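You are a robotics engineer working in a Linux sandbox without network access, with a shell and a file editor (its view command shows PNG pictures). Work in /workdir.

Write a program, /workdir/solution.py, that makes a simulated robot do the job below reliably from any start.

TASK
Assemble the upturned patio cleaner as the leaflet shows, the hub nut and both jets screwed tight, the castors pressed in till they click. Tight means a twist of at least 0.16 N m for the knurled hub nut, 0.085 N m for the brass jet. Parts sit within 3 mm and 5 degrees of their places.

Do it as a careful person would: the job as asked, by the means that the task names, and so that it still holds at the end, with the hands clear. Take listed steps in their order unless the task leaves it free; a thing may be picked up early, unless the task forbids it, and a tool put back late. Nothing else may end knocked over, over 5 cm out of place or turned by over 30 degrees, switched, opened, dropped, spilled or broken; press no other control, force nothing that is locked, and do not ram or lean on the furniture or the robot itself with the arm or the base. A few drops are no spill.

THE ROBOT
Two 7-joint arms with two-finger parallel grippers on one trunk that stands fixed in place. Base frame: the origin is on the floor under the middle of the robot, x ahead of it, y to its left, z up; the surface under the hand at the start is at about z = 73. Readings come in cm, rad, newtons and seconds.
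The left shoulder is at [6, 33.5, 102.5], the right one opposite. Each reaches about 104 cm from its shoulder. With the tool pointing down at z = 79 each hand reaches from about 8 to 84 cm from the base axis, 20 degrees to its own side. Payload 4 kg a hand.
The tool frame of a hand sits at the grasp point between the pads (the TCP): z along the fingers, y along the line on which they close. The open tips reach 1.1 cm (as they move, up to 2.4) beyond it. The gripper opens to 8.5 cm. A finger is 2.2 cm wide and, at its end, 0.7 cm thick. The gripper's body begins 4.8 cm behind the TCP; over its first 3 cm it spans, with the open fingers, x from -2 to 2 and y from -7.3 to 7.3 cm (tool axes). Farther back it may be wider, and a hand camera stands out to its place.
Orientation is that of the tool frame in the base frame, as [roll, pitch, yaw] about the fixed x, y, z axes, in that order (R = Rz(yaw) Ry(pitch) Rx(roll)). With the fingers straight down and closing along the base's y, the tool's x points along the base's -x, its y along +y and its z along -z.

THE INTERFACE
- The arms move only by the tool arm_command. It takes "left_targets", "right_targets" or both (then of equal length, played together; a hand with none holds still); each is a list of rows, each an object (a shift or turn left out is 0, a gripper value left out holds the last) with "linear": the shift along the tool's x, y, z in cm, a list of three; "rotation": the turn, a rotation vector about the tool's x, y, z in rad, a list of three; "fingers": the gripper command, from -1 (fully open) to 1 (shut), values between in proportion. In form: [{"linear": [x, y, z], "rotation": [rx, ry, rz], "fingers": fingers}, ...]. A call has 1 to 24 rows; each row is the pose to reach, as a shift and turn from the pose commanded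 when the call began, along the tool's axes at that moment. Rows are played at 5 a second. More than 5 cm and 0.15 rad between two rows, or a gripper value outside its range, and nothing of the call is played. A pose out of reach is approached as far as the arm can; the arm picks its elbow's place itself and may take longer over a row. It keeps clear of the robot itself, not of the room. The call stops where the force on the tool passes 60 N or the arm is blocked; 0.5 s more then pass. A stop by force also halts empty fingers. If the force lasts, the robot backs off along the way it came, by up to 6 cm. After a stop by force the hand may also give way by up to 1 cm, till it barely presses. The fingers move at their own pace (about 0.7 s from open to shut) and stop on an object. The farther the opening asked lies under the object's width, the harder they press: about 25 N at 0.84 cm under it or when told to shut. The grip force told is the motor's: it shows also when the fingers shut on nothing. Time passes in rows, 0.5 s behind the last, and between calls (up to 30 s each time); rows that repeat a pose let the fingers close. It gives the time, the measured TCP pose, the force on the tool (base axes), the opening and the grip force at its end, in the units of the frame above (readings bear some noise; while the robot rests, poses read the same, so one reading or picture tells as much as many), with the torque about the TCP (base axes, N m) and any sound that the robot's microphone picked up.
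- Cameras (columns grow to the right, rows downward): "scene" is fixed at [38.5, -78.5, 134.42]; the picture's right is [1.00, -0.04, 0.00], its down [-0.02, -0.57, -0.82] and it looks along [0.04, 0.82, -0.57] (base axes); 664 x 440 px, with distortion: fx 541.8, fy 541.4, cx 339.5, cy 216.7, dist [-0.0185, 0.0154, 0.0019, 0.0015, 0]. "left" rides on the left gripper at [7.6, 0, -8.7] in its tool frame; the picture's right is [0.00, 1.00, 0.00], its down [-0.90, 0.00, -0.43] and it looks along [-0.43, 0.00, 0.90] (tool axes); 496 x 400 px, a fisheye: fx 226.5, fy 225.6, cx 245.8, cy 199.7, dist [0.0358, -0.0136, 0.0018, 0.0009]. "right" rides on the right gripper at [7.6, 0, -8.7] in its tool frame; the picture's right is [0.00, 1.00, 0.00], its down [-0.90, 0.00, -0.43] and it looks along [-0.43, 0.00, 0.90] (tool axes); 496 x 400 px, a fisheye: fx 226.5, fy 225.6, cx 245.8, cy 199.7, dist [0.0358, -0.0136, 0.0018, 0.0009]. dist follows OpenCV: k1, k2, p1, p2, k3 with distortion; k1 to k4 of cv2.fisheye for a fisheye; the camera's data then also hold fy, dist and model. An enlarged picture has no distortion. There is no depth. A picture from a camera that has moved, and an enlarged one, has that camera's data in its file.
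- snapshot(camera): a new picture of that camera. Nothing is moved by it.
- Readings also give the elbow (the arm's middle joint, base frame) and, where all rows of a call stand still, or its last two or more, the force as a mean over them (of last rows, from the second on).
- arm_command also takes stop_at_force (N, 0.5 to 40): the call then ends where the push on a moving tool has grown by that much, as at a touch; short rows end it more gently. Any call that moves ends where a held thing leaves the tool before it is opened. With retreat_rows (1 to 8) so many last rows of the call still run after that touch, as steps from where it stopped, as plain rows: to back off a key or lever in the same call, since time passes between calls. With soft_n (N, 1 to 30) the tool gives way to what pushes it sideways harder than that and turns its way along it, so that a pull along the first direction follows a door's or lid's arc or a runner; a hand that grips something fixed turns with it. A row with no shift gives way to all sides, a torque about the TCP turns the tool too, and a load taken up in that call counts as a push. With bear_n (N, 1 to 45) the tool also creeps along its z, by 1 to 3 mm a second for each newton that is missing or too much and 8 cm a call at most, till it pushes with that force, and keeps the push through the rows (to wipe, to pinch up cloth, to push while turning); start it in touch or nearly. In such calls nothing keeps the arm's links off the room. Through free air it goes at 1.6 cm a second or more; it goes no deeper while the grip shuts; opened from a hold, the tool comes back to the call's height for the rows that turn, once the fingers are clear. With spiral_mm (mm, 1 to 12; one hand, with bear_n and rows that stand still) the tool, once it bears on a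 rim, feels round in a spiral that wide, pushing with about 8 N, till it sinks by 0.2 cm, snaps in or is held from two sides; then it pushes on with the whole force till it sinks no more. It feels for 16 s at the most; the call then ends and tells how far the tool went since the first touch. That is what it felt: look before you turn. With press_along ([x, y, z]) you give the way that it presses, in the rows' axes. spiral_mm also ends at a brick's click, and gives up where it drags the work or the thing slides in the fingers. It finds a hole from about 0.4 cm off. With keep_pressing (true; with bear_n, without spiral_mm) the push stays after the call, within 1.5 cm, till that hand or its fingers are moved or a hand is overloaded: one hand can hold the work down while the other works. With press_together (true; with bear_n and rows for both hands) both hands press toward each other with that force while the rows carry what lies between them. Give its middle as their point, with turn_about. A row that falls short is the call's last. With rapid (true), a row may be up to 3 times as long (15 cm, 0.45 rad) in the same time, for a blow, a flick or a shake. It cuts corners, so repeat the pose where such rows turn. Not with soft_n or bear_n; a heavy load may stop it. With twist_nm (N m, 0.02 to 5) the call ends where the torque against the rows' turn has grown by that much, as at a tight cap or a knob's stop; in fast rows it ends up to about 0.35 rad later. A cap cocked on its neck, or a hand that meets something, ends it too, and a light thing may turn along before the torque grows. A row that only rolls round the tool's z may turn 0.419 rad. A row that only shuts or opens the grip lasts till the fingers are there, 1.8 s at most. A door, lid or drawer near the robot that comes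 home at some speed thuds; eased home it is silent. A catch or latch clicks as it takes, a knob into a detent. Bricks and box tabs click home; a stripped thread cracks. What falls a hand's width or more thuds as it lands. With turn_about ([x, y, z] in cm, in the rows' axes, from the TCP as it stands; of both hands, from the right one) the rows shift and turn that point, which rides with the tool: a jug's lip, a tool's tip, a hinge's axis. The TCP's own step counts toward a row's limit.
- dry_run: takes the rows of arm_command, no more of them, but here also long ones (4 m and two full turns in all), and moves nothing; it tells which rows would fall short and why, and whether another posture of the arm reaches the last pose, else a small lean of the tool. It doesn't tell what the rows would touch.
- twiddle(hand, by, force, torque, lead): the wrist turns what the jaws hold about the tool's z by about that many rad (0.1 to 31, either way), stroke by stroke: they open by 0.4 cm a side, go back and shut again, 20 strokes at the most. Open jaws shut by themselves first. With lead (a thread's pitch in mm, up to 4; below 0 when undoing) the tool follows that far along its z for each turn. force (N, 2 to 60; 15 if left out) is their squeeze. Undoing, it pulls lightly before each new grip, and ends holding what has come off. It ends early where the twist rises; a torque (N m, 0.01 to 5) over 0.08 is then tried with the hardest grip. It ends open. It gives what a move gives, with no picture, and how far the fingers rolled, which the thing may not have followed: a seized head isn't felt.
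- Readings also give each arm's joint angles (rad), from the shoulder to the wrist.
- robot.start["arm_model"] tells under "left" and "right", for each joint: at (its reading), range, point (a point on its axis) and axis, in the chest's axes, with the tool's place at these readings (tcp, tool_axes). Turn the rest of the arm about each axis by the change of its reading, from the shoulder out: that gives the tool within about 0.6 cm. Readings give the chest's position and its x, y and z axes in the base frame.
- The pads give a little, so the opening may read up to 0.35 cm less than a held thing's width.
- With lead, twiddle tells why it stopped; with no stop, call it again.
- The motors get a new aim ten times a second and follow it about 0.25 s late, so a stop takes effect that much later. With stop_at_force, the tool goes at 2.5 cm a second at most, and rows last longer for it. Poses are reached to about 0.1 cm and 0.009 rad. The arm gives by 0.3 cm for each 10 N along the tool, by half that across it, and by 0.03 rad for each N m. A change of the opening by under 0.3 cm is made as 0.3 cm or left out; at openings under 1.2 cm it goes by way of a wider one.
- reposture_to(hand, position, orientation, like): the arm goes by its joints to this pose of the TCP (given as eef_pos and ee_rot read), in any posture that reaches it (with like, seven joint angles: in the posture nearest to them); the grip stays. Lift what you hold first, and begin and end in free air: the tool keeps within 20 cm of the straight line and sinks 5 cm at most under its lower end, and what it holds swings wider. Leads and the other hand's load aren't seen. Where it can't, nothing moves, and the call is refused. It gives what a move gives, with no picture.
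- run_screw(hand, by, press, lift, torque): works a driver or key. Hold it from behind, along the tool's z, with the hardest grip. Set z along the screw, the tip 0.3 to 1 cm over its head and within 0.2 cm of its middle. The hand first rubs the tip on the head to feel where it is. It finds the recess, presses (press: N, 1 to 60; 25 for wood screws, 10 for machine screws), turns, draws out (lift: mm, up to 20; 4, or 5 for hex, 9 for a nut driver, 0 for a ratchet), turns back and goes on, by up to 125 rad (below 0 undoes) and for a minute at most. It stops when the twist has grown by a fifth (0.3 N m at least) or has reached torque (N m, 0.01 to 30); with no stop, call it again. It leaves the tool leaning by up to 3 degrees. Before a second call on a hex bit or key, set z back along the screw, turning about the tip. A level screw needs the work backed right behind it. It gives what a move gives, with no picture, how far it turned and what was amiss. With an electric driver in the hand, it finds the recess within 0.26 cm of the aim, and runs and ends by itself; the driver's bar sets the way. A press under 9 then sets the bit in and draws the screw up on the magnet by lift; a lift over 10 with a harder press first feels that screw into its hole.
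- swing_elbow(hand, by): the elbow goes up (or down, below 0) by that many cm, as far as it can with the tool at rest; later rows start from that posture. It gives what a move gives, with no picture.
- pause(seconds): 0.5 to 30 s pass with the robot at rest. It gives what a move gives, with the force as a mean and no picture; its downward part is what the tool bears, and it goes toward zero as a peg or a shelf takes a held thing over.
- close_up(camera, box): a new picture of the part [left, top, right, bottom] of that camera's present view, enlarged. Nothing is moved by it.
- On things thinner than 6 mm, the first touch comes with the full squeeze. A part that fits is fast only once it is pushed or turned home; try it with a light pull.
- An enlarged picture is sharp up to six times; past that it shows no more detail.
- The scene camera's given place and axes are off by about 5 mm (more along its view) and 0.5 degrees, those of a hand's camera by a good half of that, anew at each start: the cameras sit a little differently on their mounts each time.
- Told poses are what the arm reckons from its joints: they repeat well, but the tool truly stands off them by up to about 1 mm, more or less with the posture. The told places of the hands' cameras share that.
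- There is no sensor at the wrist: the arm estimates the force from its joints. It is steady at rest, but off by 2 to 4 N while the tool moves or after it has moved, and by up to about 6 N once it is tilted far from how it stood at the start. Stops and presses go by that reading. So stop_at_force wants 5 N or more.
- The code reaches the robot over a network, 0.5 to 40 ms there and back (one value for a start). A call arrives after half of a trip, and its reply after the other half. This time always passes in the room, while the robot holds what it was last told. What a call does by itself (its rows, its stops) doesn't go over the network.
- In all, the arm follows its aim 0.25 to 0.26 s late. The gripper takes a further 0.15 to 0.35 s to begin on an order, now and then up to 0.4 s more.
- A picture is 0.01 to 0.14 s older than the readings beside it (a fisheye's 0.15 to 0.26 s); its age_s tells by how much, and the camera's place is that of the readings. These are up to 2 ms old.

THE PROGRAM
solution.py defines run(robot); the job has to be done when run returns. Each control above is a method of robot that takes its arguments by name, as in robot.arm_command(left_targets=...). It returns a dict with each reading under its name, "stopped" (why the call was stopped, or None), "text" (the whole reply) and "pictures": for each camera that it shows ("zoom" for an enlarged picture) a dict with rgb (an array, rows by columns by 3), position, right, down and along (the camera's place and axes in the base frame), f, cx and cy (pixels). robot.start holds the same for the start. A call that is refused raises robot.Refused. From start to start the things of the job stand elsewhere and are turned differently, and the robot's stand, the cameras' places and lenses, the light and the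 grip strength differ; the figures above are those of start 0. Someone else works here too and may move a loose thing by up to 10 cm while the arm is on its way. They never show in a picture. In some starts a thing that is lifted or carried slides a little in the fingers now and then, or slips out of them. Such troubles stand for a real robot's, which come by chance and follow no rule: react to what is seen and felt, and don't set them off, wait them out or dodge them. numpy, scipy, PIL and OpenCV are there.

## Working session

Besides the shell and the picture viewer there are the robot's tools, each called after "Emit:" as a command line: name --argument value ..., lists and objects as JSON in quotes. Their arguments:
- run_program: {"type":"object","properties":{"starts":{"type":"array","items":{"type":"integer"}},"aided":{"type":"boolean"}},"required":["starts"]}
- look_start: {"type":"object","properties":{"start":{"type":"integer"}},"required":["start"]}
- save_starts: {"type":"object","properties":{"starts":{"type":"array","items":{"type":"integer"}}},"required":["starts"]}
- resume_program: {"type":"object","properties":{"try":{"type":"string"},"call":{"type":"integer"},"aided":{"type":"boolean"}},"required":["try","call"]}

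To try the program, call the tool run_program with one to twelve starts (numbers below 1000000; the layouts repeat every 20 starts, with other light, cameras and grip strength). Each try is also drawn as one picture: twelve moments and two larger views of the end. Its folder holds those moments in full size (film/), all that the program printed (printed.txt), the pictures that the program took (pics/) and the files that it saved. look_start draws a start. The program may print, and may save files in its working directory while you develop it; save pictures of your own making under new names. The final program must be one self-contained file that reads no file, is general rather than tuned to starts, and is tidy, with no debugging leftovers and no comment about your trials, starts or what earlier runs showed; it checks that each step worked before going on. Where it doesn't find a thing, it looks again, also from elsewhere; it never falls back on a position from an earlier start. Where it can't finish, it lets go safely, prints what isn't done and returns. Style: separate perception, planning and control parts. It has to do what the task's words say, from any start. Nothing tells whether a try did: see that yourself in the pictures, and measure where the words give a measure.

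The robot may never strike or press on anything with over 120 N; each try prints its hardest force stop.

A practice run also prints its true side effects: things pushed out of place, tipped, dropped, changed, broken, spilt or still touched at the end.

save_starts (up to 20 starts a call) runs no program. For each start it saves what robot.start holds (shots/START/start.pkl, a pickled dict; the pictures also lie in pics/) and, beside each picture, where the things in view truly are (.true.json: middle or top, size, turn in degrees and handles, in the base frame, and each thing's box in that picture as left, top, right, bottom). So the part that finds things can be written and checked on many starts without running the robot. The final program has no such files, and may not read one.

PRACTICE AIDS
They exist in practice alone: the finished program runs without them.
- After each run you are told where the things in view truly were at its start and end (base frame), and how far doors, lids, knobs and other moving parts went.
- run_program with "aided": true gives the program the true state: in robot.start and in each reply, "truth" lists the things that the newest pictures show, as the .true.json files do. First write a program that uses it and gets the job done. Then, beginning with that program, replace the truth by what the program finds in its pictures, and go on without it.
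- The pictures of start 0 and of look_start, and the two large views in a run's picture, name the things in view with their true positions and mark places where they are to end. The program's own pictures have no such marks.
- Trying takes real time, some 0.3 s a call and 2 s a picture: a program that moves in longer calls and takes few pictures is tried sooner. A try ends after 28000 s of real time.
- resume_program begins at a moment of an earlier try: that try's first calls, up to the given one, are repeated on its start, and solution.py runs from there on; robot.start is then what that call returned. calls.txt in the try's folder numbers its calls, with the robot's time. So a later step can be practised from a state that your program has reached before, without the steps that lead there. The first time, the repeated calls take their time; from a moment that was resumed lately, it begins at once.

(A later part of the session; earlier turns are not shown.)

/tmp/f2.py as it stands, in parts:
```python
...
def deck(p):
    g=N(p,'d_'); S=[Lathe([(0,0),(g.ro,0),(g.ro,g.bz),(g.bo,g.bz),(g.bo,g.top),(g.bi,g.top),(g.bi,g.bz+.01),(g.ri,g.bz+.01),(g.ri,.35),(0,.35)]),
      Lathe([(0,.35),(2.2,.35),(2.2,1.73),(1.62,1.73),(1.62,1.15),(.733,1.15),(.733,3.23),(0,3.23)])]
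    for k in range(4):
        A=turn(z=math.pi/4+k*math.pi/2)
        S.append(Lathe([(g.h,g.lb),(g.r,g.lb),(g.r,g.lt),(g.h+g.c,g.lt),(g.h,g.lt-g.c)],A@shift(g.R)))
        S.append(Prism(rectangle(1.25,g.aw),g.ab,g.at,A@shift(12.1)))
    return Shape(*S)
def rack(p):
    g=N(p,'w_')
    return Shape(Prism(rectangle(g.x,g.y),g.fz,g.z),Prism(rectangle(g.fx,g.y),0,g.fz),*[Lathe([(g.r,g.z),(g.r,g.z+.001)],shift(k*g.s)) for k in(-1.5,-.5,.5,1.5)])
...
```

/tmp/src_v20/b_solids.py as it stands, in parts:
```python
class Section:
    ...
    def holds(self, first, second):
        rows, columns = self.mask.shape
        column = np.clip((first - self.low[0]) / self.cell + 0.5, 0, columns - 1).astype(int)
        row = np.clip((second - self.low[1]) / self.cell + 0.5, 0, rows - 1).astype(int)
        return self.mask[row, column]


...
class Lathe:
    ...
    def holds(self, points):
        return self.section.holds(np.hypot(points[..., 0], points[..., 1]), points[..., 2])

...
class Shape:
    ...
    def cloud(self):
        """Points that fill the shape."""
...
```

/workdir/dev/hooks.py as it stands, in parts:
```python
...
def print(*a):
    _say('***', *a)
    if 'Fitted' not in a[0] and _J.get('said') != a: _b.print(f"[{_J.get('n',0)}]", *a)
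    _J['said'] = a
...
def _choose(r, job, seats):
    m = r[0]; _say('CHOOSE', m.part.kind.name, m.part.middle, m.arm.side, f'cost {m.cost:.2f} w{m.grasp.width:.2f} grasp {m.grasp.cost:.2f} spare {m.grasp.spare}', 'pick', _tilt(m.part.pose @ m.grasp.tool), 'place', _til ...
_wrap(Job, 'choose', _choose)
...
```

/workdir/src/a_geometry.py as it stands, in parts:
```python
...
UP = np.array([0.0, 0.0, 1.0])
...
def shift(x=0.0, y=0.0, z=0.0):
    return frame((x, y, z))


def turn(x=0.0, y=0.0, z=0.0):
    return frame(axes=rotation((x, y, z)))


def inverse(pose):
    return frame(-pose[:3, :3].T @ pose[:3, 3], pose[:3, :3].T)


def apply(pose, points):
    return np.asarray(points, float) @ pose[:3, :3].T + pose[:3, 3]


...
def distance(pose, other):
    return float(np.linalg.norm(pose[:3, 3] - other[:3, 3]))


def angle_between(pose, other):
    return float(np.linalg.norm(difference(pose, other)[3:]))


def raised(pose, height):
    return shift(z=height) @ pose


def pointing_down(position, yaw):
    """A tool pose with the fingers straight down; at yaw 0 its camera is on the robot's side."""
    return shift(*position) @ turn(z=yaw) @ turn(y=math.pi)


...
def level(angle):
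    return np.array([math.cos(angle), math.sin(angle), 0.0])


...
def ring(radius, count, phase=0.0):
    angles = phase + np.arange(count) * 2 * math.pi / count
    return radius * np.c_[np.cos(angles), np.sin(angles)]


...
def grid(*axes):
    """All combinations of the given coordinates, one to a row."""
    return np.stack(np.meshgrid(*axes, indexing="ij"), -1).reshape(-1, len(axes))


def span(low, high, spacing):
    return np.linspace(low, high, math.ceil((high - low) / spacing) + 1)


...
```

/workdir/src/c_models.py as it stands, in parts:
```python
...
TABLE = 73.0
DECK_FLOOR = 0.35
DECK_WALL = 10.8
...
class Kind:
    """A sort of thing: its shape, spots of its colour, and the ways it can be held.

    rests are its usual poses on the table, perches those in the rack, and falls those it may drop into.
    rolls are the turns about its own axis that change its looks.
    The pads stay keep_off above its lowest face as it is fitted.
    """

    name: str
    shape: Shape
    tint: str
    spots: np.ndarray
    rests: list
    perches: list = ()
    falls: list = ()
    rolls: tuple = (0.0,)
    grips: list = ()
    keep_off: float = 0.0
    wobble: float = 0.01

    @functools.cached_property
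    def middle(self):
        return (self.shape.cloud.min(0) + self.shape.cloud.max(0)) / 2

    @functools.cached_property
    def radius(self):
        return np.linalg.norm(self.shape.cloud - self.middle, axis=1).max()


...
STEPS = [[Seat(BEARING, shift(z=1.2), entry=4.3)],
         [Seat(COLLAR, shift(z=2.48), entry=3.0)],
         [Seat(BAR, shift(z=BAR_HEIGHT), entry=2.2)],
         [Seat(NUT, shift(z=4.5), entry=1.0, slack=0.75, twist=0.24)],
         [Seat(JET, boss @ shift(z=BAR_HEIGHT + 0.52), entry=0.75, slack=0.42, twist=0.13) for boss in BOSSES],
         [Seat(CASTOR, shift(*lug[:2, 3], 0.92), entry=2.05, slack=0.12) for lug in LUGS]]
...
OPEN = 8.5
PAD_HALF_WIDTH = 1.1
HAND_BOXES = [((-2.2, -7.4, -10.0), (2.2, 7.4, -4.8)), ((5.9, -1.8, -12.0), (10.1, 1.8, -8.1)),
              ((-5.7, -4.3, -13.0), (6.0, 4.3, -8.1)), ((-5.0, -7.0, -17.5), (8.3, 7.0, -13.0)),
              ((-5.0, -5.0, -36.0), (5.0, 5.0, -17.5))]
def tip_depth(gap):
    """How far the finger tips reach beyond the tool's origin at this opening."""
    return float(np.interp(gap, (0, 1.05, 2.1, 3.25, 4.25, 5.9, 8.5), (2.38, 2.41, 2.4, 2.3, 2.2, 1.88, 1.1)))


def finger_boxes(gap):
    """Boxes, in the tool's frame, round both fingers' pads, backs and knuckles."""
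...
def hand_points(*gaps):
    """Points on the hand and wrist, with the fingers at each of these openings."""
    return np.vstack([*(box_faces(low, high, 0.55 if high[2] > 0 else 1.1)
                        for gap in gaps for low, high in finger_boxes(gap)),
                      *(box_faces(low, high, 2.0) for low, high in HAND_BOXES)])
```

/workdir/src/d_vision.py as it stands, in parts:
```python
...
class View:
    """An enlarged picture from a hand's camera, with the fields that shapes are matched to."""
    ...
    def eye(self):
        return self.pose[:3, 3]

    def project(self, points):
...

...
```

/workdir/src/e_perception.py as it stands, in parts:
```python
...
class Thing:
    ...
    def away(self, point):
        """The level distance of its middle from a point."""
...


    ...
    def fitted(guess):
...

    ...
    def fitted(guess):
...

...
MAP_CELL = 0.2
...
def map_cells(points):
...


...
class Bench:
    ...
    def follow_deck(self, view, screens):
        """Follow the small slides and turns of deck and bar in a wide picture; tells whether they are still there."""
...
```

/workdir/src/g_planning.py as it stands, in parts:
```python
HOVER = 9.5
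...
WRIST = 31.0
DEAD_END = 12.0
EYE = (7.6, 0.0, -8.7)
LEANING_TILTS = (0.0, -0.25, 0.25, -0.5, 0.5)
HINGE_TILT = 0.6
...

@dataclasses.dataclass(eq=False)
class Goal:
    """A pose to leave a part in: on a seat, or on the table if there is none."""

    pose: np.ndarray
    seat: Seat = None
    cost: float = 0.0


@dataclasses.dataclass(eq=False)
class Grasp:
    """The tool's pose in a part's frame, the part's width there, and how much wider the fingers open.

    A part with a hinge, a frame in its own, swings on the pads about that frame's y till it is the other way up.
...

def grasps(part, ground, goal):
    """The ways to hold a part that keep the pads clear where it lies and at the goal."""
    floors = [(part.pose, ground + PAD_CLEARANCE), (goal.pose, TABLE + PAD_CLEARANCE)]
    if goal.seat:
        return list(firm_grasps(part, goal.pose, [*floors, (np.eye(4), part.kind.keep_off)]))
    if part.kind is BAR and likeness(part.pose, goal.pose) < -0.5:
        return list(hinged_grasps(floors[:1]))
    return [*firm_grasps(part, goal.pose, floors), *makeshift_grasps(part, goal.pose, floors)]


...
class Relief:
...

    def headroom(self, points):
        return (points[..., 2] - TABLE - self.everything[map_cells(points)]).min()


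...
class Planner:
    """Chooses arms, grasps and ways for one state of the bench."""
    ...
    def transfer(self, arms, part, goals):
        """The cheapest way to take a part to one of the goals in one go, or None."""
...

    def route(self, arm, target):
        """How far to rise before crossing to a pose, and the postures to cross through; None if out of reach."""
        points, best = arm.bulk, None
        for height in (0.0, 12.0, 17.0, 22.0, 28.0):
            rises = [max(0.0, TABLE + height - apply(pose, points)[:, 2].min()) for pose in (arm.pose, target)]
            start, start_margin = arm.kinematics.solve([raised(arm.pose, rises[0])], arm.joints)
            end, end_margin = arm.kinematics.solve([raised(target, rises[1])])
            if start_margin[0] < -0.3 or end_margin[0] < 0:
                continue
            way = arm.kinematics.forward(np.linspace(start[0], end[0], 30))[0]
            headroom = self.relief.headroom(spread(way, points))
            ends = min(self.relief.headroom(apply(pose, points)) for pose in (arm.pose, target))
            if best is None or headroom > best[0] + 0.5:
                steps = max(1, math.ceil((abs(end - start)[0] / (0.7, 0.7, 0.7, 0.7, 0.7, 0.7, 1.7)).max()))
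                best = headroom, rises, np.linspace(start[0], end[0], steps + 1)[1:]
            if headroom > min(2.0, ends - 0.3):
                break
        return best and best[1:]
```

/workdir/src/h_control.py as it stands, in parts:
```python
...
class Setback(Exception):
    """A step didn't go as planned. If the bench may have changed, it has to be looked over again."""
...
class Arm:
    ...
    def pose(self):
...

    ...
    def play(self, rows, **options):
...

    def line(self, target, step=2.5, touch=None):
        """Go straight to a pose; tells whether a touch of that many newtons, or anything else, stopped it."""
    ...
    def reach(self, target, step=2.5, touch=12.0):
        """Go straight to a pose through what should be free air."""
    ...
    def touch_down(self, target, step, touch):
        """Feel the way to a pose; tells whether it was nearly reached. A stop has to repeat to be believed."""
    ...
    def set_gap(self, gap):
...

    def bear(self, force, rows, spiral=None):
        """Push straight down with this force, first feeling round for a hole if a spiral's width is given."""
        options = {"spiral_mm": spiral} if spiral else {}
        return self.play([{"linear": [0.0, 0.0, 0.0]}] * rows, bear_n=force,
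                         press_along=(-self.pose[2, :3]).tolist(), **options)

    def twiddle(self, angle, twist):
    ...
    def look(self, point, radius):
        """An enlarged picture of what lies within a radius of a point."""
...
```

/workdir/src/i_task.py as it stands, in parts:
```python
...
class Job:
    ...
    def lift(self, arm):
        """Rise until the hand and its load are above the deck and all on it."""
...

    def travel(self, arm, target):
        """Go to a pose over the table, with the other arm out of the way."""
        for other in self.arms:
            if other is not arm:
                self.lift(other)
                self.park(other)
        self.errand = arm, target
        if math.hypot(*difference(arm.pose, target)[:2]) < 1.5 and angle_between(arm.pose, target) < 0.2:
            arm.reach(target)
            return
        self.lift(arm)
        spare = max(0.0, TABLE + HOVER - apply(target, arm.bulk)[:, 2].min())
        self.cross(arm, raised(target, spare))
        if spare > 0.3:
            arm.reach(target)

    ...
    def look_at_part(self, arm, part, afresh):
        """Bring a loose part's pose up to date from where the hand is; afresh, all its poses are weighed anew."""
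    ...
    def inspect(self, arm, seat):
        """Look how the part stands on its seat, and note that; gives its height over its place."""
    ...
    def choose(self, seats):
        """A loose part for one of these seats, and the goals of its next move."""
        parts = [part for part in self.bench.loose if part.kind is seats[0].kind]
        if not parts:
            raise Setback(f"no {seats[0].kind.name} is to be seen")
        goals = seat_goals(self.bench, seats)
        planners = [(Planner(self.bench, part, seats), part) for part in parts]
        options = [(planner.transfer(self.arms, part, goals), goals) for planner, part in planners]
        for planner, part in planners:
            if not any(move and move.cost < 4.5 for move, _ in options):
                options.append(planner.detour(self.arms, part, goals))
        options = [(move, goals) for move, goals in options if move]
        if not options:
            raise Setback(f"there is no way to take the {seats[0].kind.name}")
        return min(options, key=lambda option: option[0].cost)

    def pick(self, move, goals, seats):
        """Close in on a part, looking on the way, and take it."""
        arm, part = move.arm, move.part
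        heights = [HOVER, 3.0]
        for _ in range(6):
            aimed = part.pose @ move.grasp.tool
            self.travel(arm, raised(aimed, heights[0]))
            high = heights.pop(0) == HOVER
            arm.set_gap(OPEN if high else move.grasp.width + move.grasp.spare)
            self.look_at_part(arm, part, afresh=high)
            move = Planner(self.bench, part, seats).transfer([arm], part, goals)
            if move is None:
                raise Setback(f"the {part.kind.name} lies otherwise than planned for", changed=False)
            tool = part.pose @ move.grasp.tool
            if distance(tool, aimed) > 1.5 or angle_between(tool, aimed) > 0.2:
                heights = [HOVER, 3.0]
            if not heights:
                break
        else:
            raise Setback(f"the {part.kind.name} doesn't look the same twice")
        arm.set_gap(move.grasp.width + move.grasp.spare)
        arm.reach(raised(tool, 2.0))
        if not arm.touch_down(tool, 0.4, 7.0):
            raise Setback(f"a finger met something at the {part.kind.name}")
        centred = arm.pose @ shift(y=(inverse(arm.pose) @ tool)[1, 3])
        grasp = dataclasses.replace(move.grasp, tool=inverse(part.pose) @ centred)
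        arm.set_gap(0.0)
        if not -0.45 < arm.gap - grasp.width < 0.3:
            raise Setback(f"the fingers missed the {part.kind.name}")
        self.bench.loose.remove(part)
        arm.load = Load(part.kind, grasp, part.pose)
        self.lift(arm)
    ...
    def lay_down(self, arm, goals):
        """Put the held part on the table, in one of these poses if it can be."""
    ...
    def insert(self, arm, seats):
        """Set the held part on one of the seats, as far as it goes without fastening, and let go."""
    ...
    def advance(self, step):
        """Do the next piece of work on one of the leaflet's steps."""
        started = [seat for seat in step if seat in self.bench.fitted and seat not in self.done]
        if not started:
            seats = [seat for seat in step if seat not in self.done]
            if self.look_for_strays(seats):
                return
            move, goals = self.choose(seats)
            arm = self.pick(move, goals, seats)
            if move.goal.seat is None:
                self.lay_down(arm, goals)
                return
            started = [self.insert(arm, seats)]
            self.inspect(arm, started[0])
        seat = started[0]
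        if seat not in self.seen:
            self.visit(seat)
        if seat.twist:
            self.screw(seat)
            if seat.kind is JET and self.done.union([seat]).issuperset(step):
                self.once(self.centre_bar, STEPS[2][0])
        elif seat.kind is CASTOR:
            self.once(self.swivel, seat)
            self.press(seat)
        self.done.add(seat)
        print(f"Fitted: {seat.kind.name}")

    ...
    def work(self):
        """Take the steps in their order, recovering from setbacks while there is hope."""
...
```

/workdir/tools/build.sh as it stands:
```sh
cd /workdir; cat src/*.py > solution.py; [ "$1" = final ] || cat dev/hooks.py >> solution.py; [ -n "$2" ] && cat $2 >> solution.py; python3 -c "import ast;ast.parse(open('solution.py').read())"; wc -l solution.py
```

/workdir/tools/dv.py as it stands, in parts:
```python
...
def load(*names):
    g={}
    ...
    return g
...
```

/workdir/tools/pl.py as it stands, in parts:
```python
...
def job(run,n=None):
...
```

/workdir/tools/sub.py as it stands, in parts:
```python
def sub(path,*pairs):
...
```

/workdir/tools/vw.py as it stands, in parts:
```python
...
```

```bash
cd /workdir && cat > /tmp/hv.py <<'E'
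import sys; sys.path.insert(0,'/workdir/tools')
from vw import *
H=pickle.load(open('runs/023_start32/hand.pkl','rb'))
ims=[]
for p,T,g in H:
    v=View(p); im=np.ascontiguousarray(v.rgb[:,:,::-1]).copy(); im=cv2.resize(im,None,fx=1.0,fy=1.0)
    im=np.clip(255*(im/255.)**0.6,0,255).astype(np.uint8)
    raw=im.copy()
    for lo,hi in (*finger_boxes(g),HAND_BOXES[0]):
        c=grid(*zip(lo,hi)); u=v.project(apply(T,c))
        for i in range(8):
            for j in range(i):
                if (c[i]!=c[j]).sum()==1: cv2.line(im,tuple(u[i].round().astype(int)),tuple(u[j].round().astype(int)),(0,255,255),1)
    print(im.shape,g,apply(inverse(T),v.eye))
    ims.append(np.vstack([raw,im]))
cv2.imwrite('/tmp/m.png',np.hstack(ims))
E
python3 /tmp/hv.py
```

```text
(441, 664, 3) 2.96 [-45.8    0.15   0.06]
(441, 664, 3) 0.0 [-45.7   -0.13  -0.  ]
(441, 664, 3) 2.99 [-0.21 45.75  0.08]
```

View /tmp/m.png

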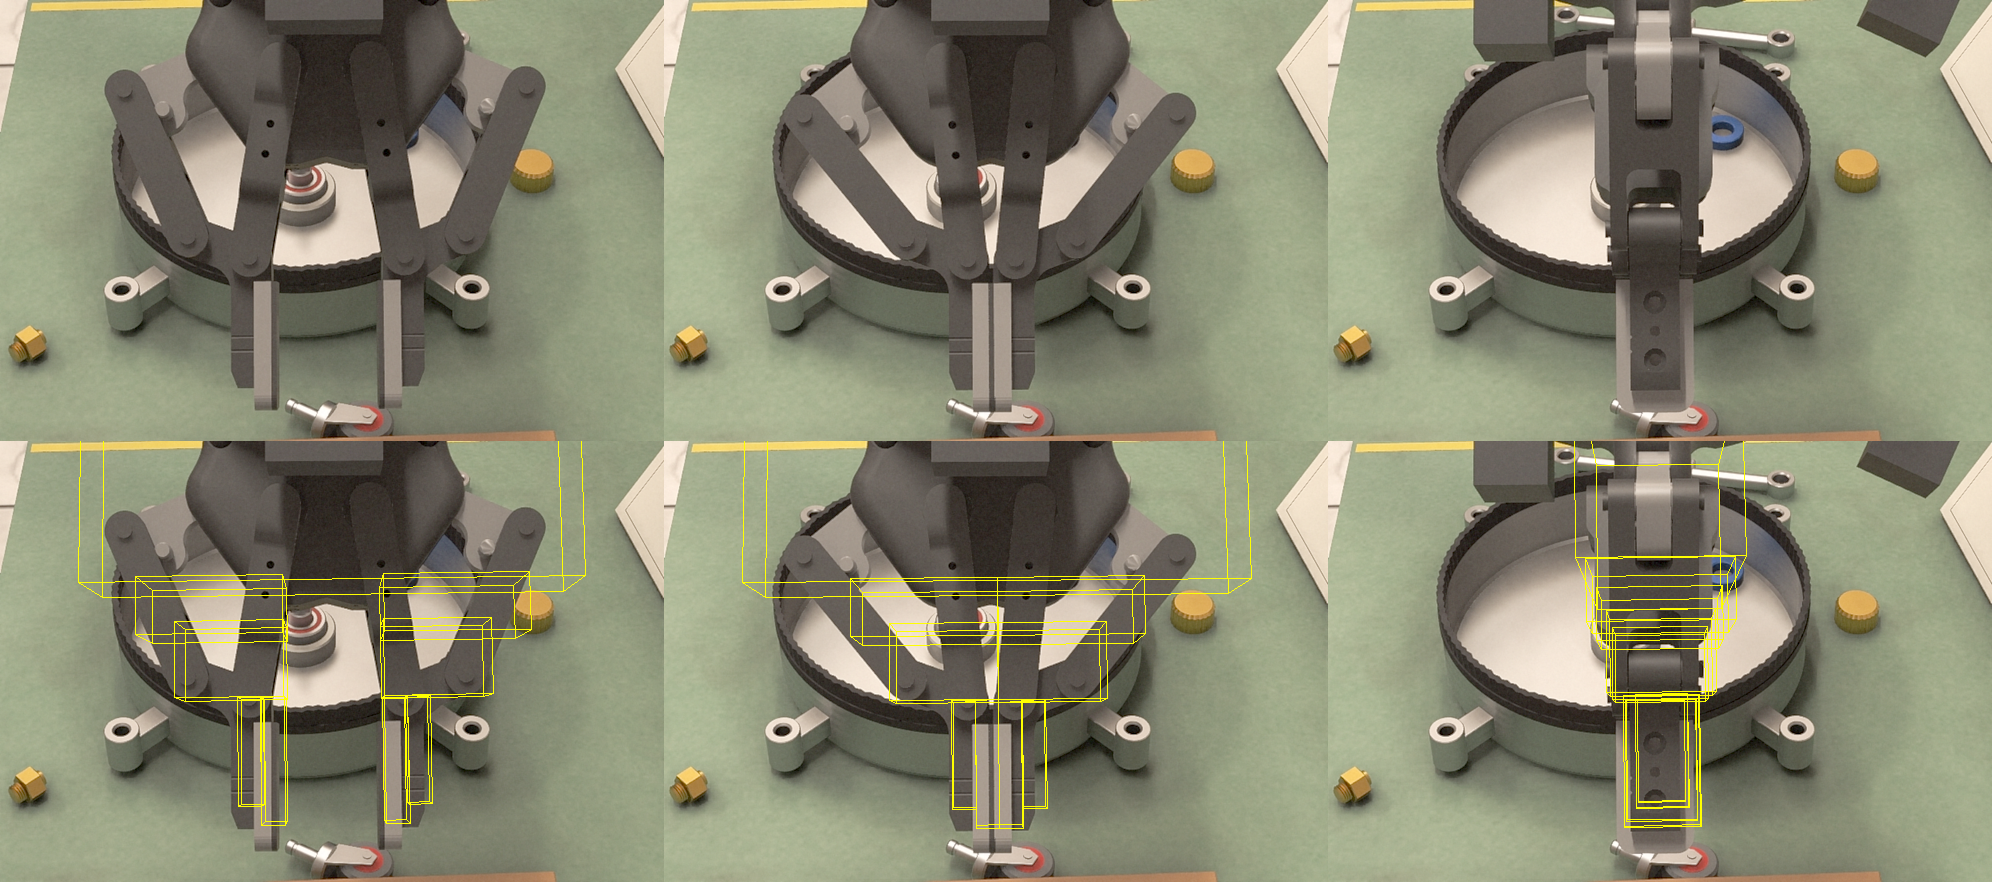

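```bash
cd /workdir && rm -rf /tmp/src_v21 && cp -r src /tmp/src_v21 && cat tools/sub.py && python3 - <<'E'
import sys; sys.path.insert(0,'tools')
from sub import sub
sub('c','''    """Boxes, in the tool's frame, round both fingers' pads, backs and knuckles."""
    tip, inner = tip_depth(gap), gap / 2
    for half, near, far, top, end in ((PAD_HALF_WIDTH, 0.0, 0.7, 3.75, 0.0), (0.75, 0.7, 1.4, 3.75, 0.55),
                                      (1.5, 0.0, 3.2, 6.0, 3.75), (2.0, 0.0, 4.3, 7.3, 5.6)):
        yield (-half, inner + near, tip - top), (half, inner + far, tip - end)
        yield (-half, -inner - far, tip - top), (half, -inner - near, tip - end)
''','''    """Boxes, in the tool's frame, round both fingers' pads, backs, knuckles and links."""
    tip, inner = tip_depth(gap), gap / 2
    for half, near, far, top, end in ((PAD_HALF_WIDTH, 0.0, 0.7, 3.8, 0.0), (0.75, 0.7, 1.4, 3.8, 0.55),
                                      (1.4, 0.0, 1.7, 4.3, 3.8), (1.5, 0.0, 3.3, 5.3, 4.3),
                                      (1.5, 0.0, 4.0, 6.1, 5.3), (2.0, 0.0, 5.0, 7.3, 6.1)):
        outer = min(inner + far, 7.6)
        yield (-half, inner + near, tip - top), (half, outer, tip - end)
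        yield (-half, -outer, tip - top), (half, -inner - near, tip - end)
''')
E
cat > tools/mc.py <<'E'
# mc.py KIND N SEED : how often a dropped part can be taken
import sys; sys.path.insert(0,'/workdir/tools')
from pl import *
RUNS=['022_start31','022_start32','022_start33','022_start34','020_start20','020_start21','020_start24','020_start28']
def case(kind,rng,mode):
    J=job(rng.choice(RUNS)); b=J.bench
    for st in STEPS:
        if st[0].kind is kind: seats=st; break
        for s in st: b.fitted[s]=np.eye(4); J.done.add(s); b.loose=[p for p in b.loose if p.kind is not s.kind]
    b.loose=[p for p in b.loose if p.kind is not kind]
    c=b.deck.pose[:3,3]
    def free(p):
        cl=apply(p.pose,kind.shape.cloud[::3])
        if any(o.kind.shape.holds(apply(inverse(o.pose),cl[cl[:,2]>p.bottom+.08])).any() for o in b.things): return False
        return b.clutter[map_cells(cl)].max()<1.35
    for _ in range(500):
        poses=kind.rests if rng.random()<.7 or not kind.falls else kind.falls
        R=turn(z=rng.uniform(0,7))@poses[rng.integers(len(poses))]
        R=shift(*-apply(R,kind.middle)[:2])@R
        d=level(rng.uniform(0,7))
        if mode in('in','inwall'): p=c+d*10.8*math.sqrt(rng.random()); g=TABLE+DECK_FLOOR
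        elif mode in('out','outwall'): p=c+d*rng.uniform(11.5,16); g=TABLE; d=-d
        else: p=apply(b.rack[0].pose,(rng.uniform(-12,12),rng.choice([-1,1])*rng.uniform(2,5),0)); g=TABLE
        t=Thing(kind,shift(p[0],p[1],g)@R)
        if not free(t): continue
        if mode.endswith('wall'):
            for _ in range(120):
                u=Thing(kind,shift(*.1*d)@t.pose)
                if not free(u): break
                t=u
        return J,t,seats
    return None
if __name__=='__main__':
    for name in sys.argv[1].split(','):
        kind=getattr(M,name); out=[]
        for mode in (sys.argv[3].split(',') if len(sys.argv)>3 else ('in','inwall','out','outwall','rack')):
            res=''; t0=time.time()
            for i in range(int(sys.argv[2])):
                r=case(kind,np.random.default_rng([i,len(mode),len(name)]),mode)
                if r is None: res+='-'; continue
                J,t,seats=r; J.bench.loose.append(t)
                try:
                    m,g=J.choose(seats); res+='S' if m.goal.seat else 'd' if m.cost<DEAD_END else 'e'
                except Setback:
                    res+='x'
                    if hasattr(Planner,'shove'):
                        for k in range(3):
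                            s=Planner(J.bench,t).shove(J.arms,t)
                            if not s: break
                            t.pose=shift(*s.drift)@t.pose
                            try: J.choose(seats); res=res[:-1]+('PQR' if s.pressing else 'pqr')[k]; break
                            except Setback: res=res[:-1]+'y'
            print(name,mode,res,f'{(time.time()-t0)/int(sys.argv[2]):.1f}s',flush=True)
E
export OMP_NUM_THREADS=1 OPENBLAS_NUM_THREADS=1; (timeout 560 python3 tools/mc.py COLLAR,BEARING,NUT 10 > /tmp/a.txt 2>&1 &) ; timeout 560 python3 tools/mc.py JET,CASTOR,BAR 10 > /tmp/b.txt 2>&1; sleep 5; cat /tmp/a.txt /tmp/b.txt
```

```text
def sub(path,*pairs):
    import glob
    path=glob.glob(f'/workdir/src/{path}_*.py')[0] if len(path)==1 else path
    s=open(path).read()
    for a,b in zip(pairs[::2],pairs[1::2]):
        assert s.count(a)==1,(s.count(a),a)
        s=s.replace(a,b)
    open(path,'w').write(s)
COLLAR in dSSxxxxxxS 14.7s
COLLAR inwall xxxxxxxxxx 16.3s
COLLAR out SSSddSxSdd 8.8s
COLLAR outwall xSxdxxxxxx 15.4s
JET in Sxddxexxdd 4.0s
JET inwall xxxxxxxxxx 9.6s
JET out dddddSdddd 2.3s
JET outwall xxxxxxxxxx 9.1s
JET rack SddddddSSe 2.3s
CASTOR in x-dxddxddd 2.7s
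CASTOR inwall xxxxxddddx 4.1s
CASTOR out ddddSddddd 1.5s
CASTOR outwall ddddddddxd 2.0s
CASTOR rack Sddddddddd 1.4s
BAR in -SxexSxSxx 4.2s
BAR inwall xx-xSSS--S 3.2s
BAR out exxxdxxxxx 6.6s
```

```bash
cd /workdir && cat /tmp/a.txt | tail -n +5; pkill -f mc.py; python3 - <<'E'
import sys; sys.path.insert(0,'tools')
from sub import sub
sub('g','''@dataclasses.dataclass(eq=False)
class Move:
    arm: object
    part: Thing
    grasp: Grasp
    goal: Goal
    cost: float
''','''@dataclasses.dataclass(eq=False)
class Move:
    arm: object
    part: Thing
    grasp: Grasp
    goal: Goal
    cost: float

    @property
    def drags(self):
        """Whether the part is drawn along under the shut fingers instead of being carried."""
        return self.grasp.width == 0
''',
'''def grasps(part, ground, goal):
''','''def presses(part):
    """The ways to set the shut fingers on a part's top, as grasps of no width."""
    cloud = apply(part.pose, part.kind.shape.cloud)
    top = cloud[cloud[:, 2] > cloud[:, 2].max() - 0.12]
    for spot in top[np.unique(np.round(top[:, :2] / 0.7), axis=0, return_index=True)[1]][:24]:
        for yaw, offset in itertools.product(np.arange(16) * math.pi / 8, (0.0, -0.8, 0.8)):
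            tool = pointing_down(spot + tip_depth(0.0) * UP, yaw) @ shift(offset)
            cost = 0.3 * abs(offset) + min(0.3 * part.away(tool[:3, 3]), 1.0)
            yield Grasp(inverse(part.pose) @ tool, 0.0, cost, spare=0.0)


def grasps(part, ground, goal):
''',
'''    def headroom(self, points):
''','''    @functools.cached_property
    def room(self):
        """The level distances from all that stands higher than the deck's floor."""
        free = np.maximum(self.tight, self.clutter) < DECK_FLOOR + 0.1
        return cv2.distanceTransform(free.astype(np.uint8), cv2.DIST_L2, 5) * MAP_CELL

    def headroom(self, points):
''',
'''    def route(self, arm, target):
''','''    def drag(self, arms, part):
        """The best way to draw a part that can't be grasped into the open, or None."""
        cloud = apply(part.pose, part.kind.shape.cloud[::len(part.kind.shape.cloud) // 150])
        ways = np.c_[ring(DRAG_LENGTH, 16), np.zeros(16)]
        gains = [np.mean([np.sqrt(self.relief.room[map_cells(cloud + share * way)]) for share in (0.3, 0.6, 1.0)])
                 for way in ways]
        options = list(presses(part))
        snags = [grasp.cost + self.relief.cost(apply(part.pose @ grasp.tool, hand_points(0.0))) for grasp in options]
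        options = [options[index] for index in np.argsort(snags)[:60]]
        tools = np.array([part.pose @ grasp.tool for grasp in options])
        moves = []
        for arm in arms:
            costs = self.costs(arm, tools, 0.0) + [grasp.cost for grasp in options]
            for index, (way, gain) in itertools.product(np.argsort(costs)[:8], zip(ways, gains)):
                sweep = sum(self.relief.cost(apply(shift(*share * way) @ tools[index], hand_points(0.0)))
                            for share in span(0.25, 1.0, 0.25))
                goal = Goal(shift(*way) @ part.pose)
                moves.append(Move(arm, part, options[index], goal, costs[index] + 0.2 * sweep - 5 * gain))
        return min((move for move in moves if np.isfinite(move.cost)), key=lambda move: move.cost, default=None)

    def route(self, arm, target):
''',
'''DEAD_END = 12.0
''','''DEAD_END = 12.0
DRAG_LENGTH = 3.2
''')
sub('h','''    def bear(self, force, rows, spiral=None):
        """Push straight down with this force, first feeling round for a hole if a spiral's width is given."""
        options = {"spiral_mm": spiral} if spiral else {}
        return self.play([{"linear": [0.0, 0.0, 0.0]}] * rows, bear_n=force,
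                         press_along=(-self.pose[2, :3]).tolist(), **options)
''','''    def bear(self, force, rows, spiral=None, way=(0.0, 0.0, 0.0)):
        """Push straight down with this force while going a level way, or after feeling round for a hole."""
        options = {"spiral_mm": spiral} if spiral else {}
        shares = np.clip(np.linspace(-0.25, 1.1, rows), 0, 1)
        return self.play([{"linear": (share * self.pose[:3, :3].T @ way).tolist()} for share in shares], bear_n=force,
                         press_along=(-self.pose[2, :3]).tolist(), **options)
''')
sub('i','''        options = [(move, goals) for move, goals in options if move]
        if not options:
''','''        if not any(move for move, _ in options):
            options = [(planner.drag(self.arms, part), []) for planner, part in planners]
        options = [(move, goals) for move, goals in options if move]
        if not options:
''',
'''    def pick(self, move, goals, seats):
        """Close in on a part, looking on the way, and take it."""
        arm, part = move.arm, move.part
        heights = [HOVER, 3.0]
        for _ in range(6):
            aimed = part.pose @ move.grasp.tool
            self.travel(arm, raised(aimed, heights[0]))
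            high = heights.pop(0) == HOVER
            arm.set_gap(OPEN if high else move.grasp.width + move.grasp.spare)
            self.look_at_part(arm, part, afresh=high)
            move = Planner(self.bench, part, seats).transfer([arm], part, goals)
            if move is None:
                raise Setback(f"the {part.kind.name} lies otherwise than planned for", changed=False)
            tool = part.pose @ move.grasp.tool
            if distance(tool, aimed) > 1.5 or angle_between(tool, aimed) > 0.2:
                heights = [HOVER, 3.0]
            if not heights:
                break
        else:
            raise Setback(f"the {part.kind.name} doesn't look the same twice")
        arm.set_gap(move.grasp.width + move.grasp.spare)
        arm.reach(raised(tool, 2.0))
        if not arm.touch_down(tool, 0.4, 7.0):
''','''    def close_in(self, move, goals, seats):
        """Bring the hand to just over a part, looking and planning anew on the way; gives the move."""
        arm, part = move.arm, move.part
        stages = [HOVER] if move.drags else [HOVER, 3.0]
        heights = list(stages)
        for _ in range(6):
            aimed = part.pose @ move.grasp.tool
            self.travel(arm, raised(aimed, heights[0]))
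            high = heights.pop(0) == HOVER
            arm.set_gap(OPEN if high else move.grasp.width + move.grasp.spare)
            if high and self.bench.deck.away(part.middle) < DECK_WALL + 3.0:
                self.bench.follow_deck(arm.look(self.bench.deck.middle, 14.0), [])
            self.look_at_part(arm, part, afresh=high)
            planner = Planner(self.bench, part, seats)
            move = planner.drag([arm], part) if move.drags else planner.transfer([arm], part, goals)
            if move is None:
                raise Setback(f"the {part.kind.name} lies otherwise than planned for", changed=False)
            tool = part.pose @ move.grasp.tool
            if distance(tool, aimed) > 1.5 or angle_between(tool, aimed) > 0.2:
                heights = list(stages)
            if not heights:
                arm.set_gap(move.grasp.width + move.grasp.spare)
                arm.reach(raised(tool, 2.0))
                return move
        raise Setback(f"the {part.kind.name} doesn't look the same twice")

    def drag(self, move):
        """Press lightly on a part and draw it along."""
        arm, part = move.arm, move.part
        tool = part.pose @ move.grasp.tool
        if not arm.touch_down(raised(tool, 0.05), 0.3, 6.0):
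            raise Setback(f"a finger met something at the {part.kind.name}")
        arm.bear(8.0, 24, way=(move.goal.pose - part.pose)[:3, 3])
        part.pose = move.goal.pose
        self.lift(arm)

    def pick(self, move):
        """Take a part from just over it."""
        arm, part = move.arm, move.part
        tool = part.pose @ move.grasp.tool
        if not arm.touch_down(tool, 0.4, 7.0):
''',
'''        self.lift(arm)
        return arm

    def let_go''','''        self.lift(arm)

    def let_go''',
'''            arm = self.pick(move, goals, seats)
            if move.goal.seat is None:
                self.lay_down(arm, goals)
                return
            started = [self.insert(arm, seats)]
            self.inspect(arm, started[0])
''','''            move = self.close_in(move, goals, seats)
            if move.drags:
                self.drag(move)
                return
            self.pick(move)
            if move.goal.seat is None:
                self.lay_down(move.arm, goals)
                return
            started = [self.insert(move.arm, seats)]
            self.inspect(move.arm, started[0])
''')
s=open('tools/mc.py').read()
a=s.index("                try:\n                    m,g=J.choose"); b=s.index("            print(name,mode")
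s=s[:a]+'''                c=''
                for k in range(4):
                    try: m,g=J.choose(seats)
                    except Setback: c+='x'; break
                    if m.drags: c+='>'; t.pose=m.goal.pose; continue
                    c+='S' if m.goal.seat else 'd' if m.cost<DEAD_END else 'e'; break
                res+=c+' '
'''+s[b:]
s=s.replace("res+='-'","res+='- '")
open('tools/mc.py','w').write(s)
E
export OMP_NUM_THREADS=1 OPENBLAS_NUM_THREADS=1; (timeout 560 python3 tools/mc.py COLLAR,NUT 8 inwall,outwall > /tmp/a.txt 2>&1 &) ; timeout 560 python3 tools/mc.py JET,CASTOR,BAR 10 in,inwall,outwall > /tmp/b.txt 2>&1; sleep 5; cat /tmp/a.txt /tmp/b.txt
```

```text
COLLAR inwall >S >d >S >S >S >S >S >S  15.5s
COLLAR outwall >S S >S d >>>> >>S >d >S  21.9s
NUT inwall >S >d >S >d >>d d >d >S  27.3s
JET in S >d d d >d e >d >d d d  4.4s
JET inwall >d >S >d >S >e >d >e >d >d >d  12.3s
JET outwall >d >d >S >d >d >d >S >S >d >d  11.3s
CASTOR in >>d - d >d d d >d d d d  3.6s
CASTOR inwall >>d >d x >d >>d d d d d >d  5.9s
CASTOR outwall d d d d d d d d >S d  2.1s
BAR in - S >S e >S S >>>> S >S >S  6.9s
```

```bash
cd /workdir && pkill -f mc.py; cat dev/e3.py; cat > dev/e5.py <<'E'
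def body(job):
    k = min(i for i, st in enumerate(STEPS) if not job.done.issuperset(st))
    del STEPS[k + 1:]
    job.work()
E
python3 - <<'E'
import sys; sys.path.insert(0,'tools')
from sub import sub
sub('/workdir/dev/hooks.py',"'seat' if m.goal.seat else 'STOPOVER')","'seat' if m.goal.seat else 'DRAG' if m.drags else 'STOPOVER')")
E
grep -n "STEPS\[" src/*.py; python3 tools/res.py 022_start32 251 dev/e5.py
```

```text
def body(job):
    global STEPS
    del STEPS[3:]
    try: job.work()
    finally: job.raise_hands()
src/i_task.py:452:                self.once(self.centre_bar, STEPS[2][0])
2484 solution.py
```

Emit:
resume_program --try "022_start32" --call 251 --aided true

```text
start 32: the program ran to its end; ended at 353 s after 44 calls; force stops 0; side effects: none; picture: runs/024_start32/film.png
truly, at the start (base frame, cm): patio cleaner deck middle [44.4, 3.6, 75.9], turned 178.0 degrees; ball bearing middle [61.5, -4.3, 73.6], turned 102.0 degrees; seal collar middle [63.1, 21.1, 73.4], turned -22.0 degrees; spray bar middle [48.1, 21.1, 73.6], turned -13.0 degrees; knurled hub nut middle [59.2, 5.5, 73.7], turned -101.0 degrees; castor middle [31.1, -20.4, 74.0], turned 28.0 degrees; castor middle [46.1, -14.2, 74.0], turned 60.0 degrees; castor middle [40.5, -25.3, 74.0], turned -72.0 degrees; castor middle [52.8, -22.5, 74.0], turned -131.0 degrees; brass jet middle [59.6, -17.3, 73.8], turned 57.0 degrees; brass jet middle [28.8, -8.0, 73.8], turned 133.0 degrees; grease tin middle [53.5, 32.3, 73.8], turned -75.0 degrees; cup seal middle [49.8, -33.8, 73.4], turned -90.0 degrees; cup seal middle [42.9, -34.1, 73.4], turned -90.0 degrees; hollow dowel middle [56.5, -34.0, 73.6], turned -90.0 degrees; cup seal middle [36.8, -33.6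, 73.4], turned -90.0 degrees
truly, at the end (base frame, cm): patio cleaner deck middle [44.4, 3.6, 75.9], turned 178.0 degrees; ball bearing middle [44.4, 3.5, 74.8], turned 102.0 degrees; seal collar middle [44.4, 3.5, 75.9], turned -32.0 degrees; spray bar middle [48.1, 21.1, 73.6], turned -13.0 degrees; knurled hub nut middle [59.2, 5.5, 73.7], turned -101.0 degrees; castor middle [31.1, -20.4, 74.0], turned 28.0 degrees; castor middle [46.1, -14.2, 74.0], turned 60.0 degrees; castor middle [40.5, -25.3, 74.0], turned -72.0 degrees; castor middle [52.8, -22.5, 74.0], turned -131.0 degrees; brass jet middle [59.6, -17.3, 73.8], turned 57.0 degrees; brass jet middle [28.8, -8.0, 73.8], turned 133.0 degrees; alloy pump head middle [36.0, -57.0, 75.5], turned -90.0 degrees; grease tin middle [53.5, 32.3, 73.8], turned -75.0 degrees; brown mailer right inner wall middle [38.7, 33.7, 73.1], turned to -0.0 degrees (shut 90.0, open 0.0); seal retainer middle [36.5, -40.2, 73.5], turned -90.0 degrees; seal retainer middle [43.1, -40.7, 73.5], turned -90.0 degrees
truly, parts that move: brown mailer front wall turns from 90 (shut) to 0 (open) degrees: 0 at the start, 0 to 0 on the way, 0 at the end; brown mailer right front ear turns from 90 (shut) to 0 (open) degrees: -0 at the start, -0 to -0 on the way, -0 at the end; brown mailer left front ear turns from 90 (shut) to 0 (open) degrees: -0 at the start, -0 to -0 on the way, -0 at the end; brown mailer right outer wall turns from 90 (shut) to 0 (open) degrees: -0 at the start, -0 to -0 on the way, -0 at the end; brown mailer right back ear turns from 90 (shut) to 0 (open) degrees: 0 at the start, 0 to 0 on the way, 0 at the end; brown mailer right wall top turns from 90 (shut) to 0 (open) degrees: -0 at the start, -0 to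 -0 on the way, -0 at the end; brown mailer right inner wall turns from 90 (shut) to 0 (open) degrees: -0 at the start, -0 to -0 on the way, -0 at the end
```

```bash
cd /workdir && cut -c1-260 runs/024_start32/log.txt; python3 tools/res.py 022_start33 403 dev/e5.py
```

```text
[251 274s c-0] CHOOSE blue collar [50.81  9.53 73.75] left cost -8.15 w0.00 grasp 0.42 spare 0.0 pick tilt 0d camyaw -135 place tilt 0d camyaw -135 [49.59  6.58 73.36] DRAG
[252 291s c0]    TRUE patio cleaner deck [44.4  3.6 75.9] 178.0 tilt 0
[252 291s c0]    TRUE ball bearing [44.4  3.5 74.8] 102.0 tilt 0
[252 291s c0]    TRUE seal collar [50.8  9.6 73.8] -31.0 tilt 0
[252 291s c0]    TRUE spray bar [48.1 21.1 73.6] -13.0 tilt 0
[252 291s c0]    TRUE knurled hub nut [59.2  5.5 73.7] -101.0 tilt 0
[252 291s c0]    TRUE castor [ 31.1 -20.4  74. ] 28.0 tilt 92
[252 291s c0]    TRUE castor [ 46.1 -14.2  74. ] 60.0 tilt 92
[252 291s c0]    TRUE castor [ 40.5 -25.3  74. ] -72.0 tilt 92
[252 291s c0]    TRUE castor [ 52.8 -22.5  74. ] -131.0 tilt 92
[252 291s c0]    TRUE brass jet [ 59.6 -17.3  73.8] 57.0 tilt 90
[252 291s c0]    TRUE brass jet [28.8 -8.  73.8] 133.0 tilt 90
[259 302s c1]  part blue collar s0.92 lean 0 [50.82  9.58 73.75] [ 0.    0.05  0.    0.   -0.   -0.01]
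[263 316s c1]    TRUE seal collar [48.9  7.3 73.8] -31.0 tilt 0
[263 316s c1]    arm_command {'bear_n': 8.0} [47.46, 7.16, 76.59] F [2.0, 4.0, 8.5] gap 0.0 
[264 318s c1] CHOOSE blue collar [48.55  7.32 73.75] left cost 0.57 w2.80 grasp 1.05 spare 1.4 pick tilt 0u camyaw -135 place tilt 0u camyaw -137 [44.34  3.52 75.47] seat
[269 322s c2]  part blue collar s0.97 lean 0 [48.68  7.26 73.75] [ 0.13 -0.06  0.    0.   -0.   -0.  ]
[273 329s c3]  part blue collar s0.91 lean 0 [48.71  7.29 73.75] [ 0.03  0.03  0.    0.   -0.   -0.  ]
[280 338s c3]  held s0.83 [-0.05  0.02  0.18 -0.   -0.   -0.  ] gap [2.81]
[282 338s c3]  seat s0.85 [ 0.   -0.02  0.01  0.    0.    0.  ] deckz 72.98 | deck s0.73 [-0.02  0.05 -0.02 -0.  ] play 0.0
[285 341s c4]  held s0.81 [ 0.02 -0.04 -0.05  0.    0.    0.  ] gap [2.81]
[287 341s c4]  seat s0.85 [-0.01 -0.02 -0.    0.    0.   -0.  ] deckz 72.98 | deck s0.69 [ 0.03  0.01  0.01 -0.  ] play 0.0
[289 346s c4]    arm_command {'stop_at_force': 6.0} [44.44, 3.57, 77.98] F [0.5, 0.4, 1.0] gap 2.81 stopped in row 16 (left hand): the force on the tool changed by as much as was asked; the commanded pose now lies on the row's line, as far along as the tool go
[290 348s c4]    arm_command {'bear_n': 15.0} [44.44, 3.56, 77.97] F [-2.7, 3.4, 16.4] gap 2.81 
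[290 348s c4]  release [ 0.05  0.01 -0.06] F [-2.7, 3.4, 16.4]
[291 351s c4]    TRUE seal collar [44.4  3.5 75.9] -32.0 tilt 0
[295 353s c5]  seat s0.80 [-0.02 -0.01  0.03  0.    0.    0.  ] deckz 73.02 | deck s0.64 [-0.    0.03  0.01 -0.  ] play 0.0
[295 353s c5]  stance blue collar [ 0.   -0.03 -0.  ] lean 0.000 yaw 3 s0.83
[295 353s c5] *** Fitted: blue collar
2484 solution.py
```

Emit:
resume_program --try "022_start33" --call 403 --aided true

```text
start 33: the program ran to its end; ended at 762 s after 200 calls; force stops 0; side effects: none; picture: runs/025_start33/film.png
truly, at the start (base frame, cm): patio cleaner deck middle [48.8, 7.4, 75.9], turned -90.0 degrees; ball bearing middle [53.4, 26.2, 73.6], turned -31.0 degrees; seal collar middle [32.2, 6.8, 73.4], turned 167.0 degrees; spray bar middle [44.5, 34.9, 73.6], turned 11.0 degrees; knurled hub nut middle [32.3, 15.8, 73.7], turned -124.0 degrees; castor middle [35.5, 26.5, 74.0], turned 61.0 degrees; castor middle [31.2, -0.8, 74.0], turned 99.0 degrees; castor middle [57.5, -12.0, 74.0], turned -108.0 degrees; castor middle [32.1, -12.5, 74.0], turned -20.0 degrees; brass jet middle [51.1, -15.8, 73.8], turned -28.0 degrees; brass jet middle [38.2, -13.6, 73.8], turned -88.0 degrees; cup seal middle [49.8, -23.8, 73.4], turned -90.0 degrees; cup seal middle [42.9, -24.1, 73.4], turned -90.0 degrees; seal retainer middle [49.7, -30.4, 73.5], turned -90.0 degrees; hollow dowel middle [56.5, -24.0, 73.6], turned -90.0 degrees; seal retainer middle [43.1, -30.7, 73.5], turned -90.0 degrees
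truly, at the end (base frame, cm): patio cleaner deck middle [48.8, 7.4, 75.9], turned -90.0 degrees; ball bearing middle [48.8, 7.5, 74.8], turned -30.0 degrees; seal collar middle [48.8, 7.5, 75.9], turned -2.0 degrees; spray bar middle [44.5, 34.9, 73.6], turned 11.0 degrees; knurled hub nut middle [32.3, 15.8, 73.7], turned -124.0 degrees; castor middle [35.5, 26.5, 74.0], turned 61.0 degrees; castor middle [31.2, -0.8, 74.0], turned 99.0 degrees; castor middle [57.5, -12.0, 74.0], turned -108.0 degrees; castor middle [32.1, -12.5, 74.0], turned -20.0 degrees; brass jet middle [51.1, -15.8, 73.8], turned -28.0 degrees; brass jet middle [38.2, -13.6, 73.8], turned -88.0 degrees; alloy pump head middle [36.0, -47.0, 75.5], turned -90.0 degrees; leaflet middle [79.2, 12.0, 86.3], turned -85.0 degrees; cup seal middle [49.8, -23.8, 73.4], turned -90.0 degrees; cup seal middle [42.9, -24.1, 73.4], turned -90.0 degrees; hollow dowel middle [56.5, -24.0, 73.6], turned -90.0 degrees
truly, parts that move: brown mailer right inner wall turns from 90 (shut) to 0 (open) degrees: -0 at the start, -0 to -0 on the way, -0 at the end; brown mailer right lid wing turns from 90 (shut) to 0 (open) degrees: 0 at the start, 0 to 0 on the way, 0 at the end; brown mailer right wall top turns from 90 (shut) to 0 (open) degrees: -0 at the start, -0 to -0 on the way, -0 at the end; brown mailer right outer wall turns from 90 (shut) to 0 (open) degrees: -0 at the start, -0 to -0 on the way, -0 at the end; brown mailer right front ear turns from 90 (shut) to 0 (open) degrees: -0 at the start, -0 to -0 on the way, -0 at the end; brown mailer right back ear turns from 90 (shut) to 0 (open) degrees: 0 at the start, 0 to 0 on the way, 0 at the end; brown mailer front wall turns from 90 (shut) to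 0 (open) degrees: 0 at the start, 0 to 0 on the way, 0 at the end
[422] Setback: the blue collar isn't where it was seen
[564] Setback: the blue collar lies otherwise than planned for
```

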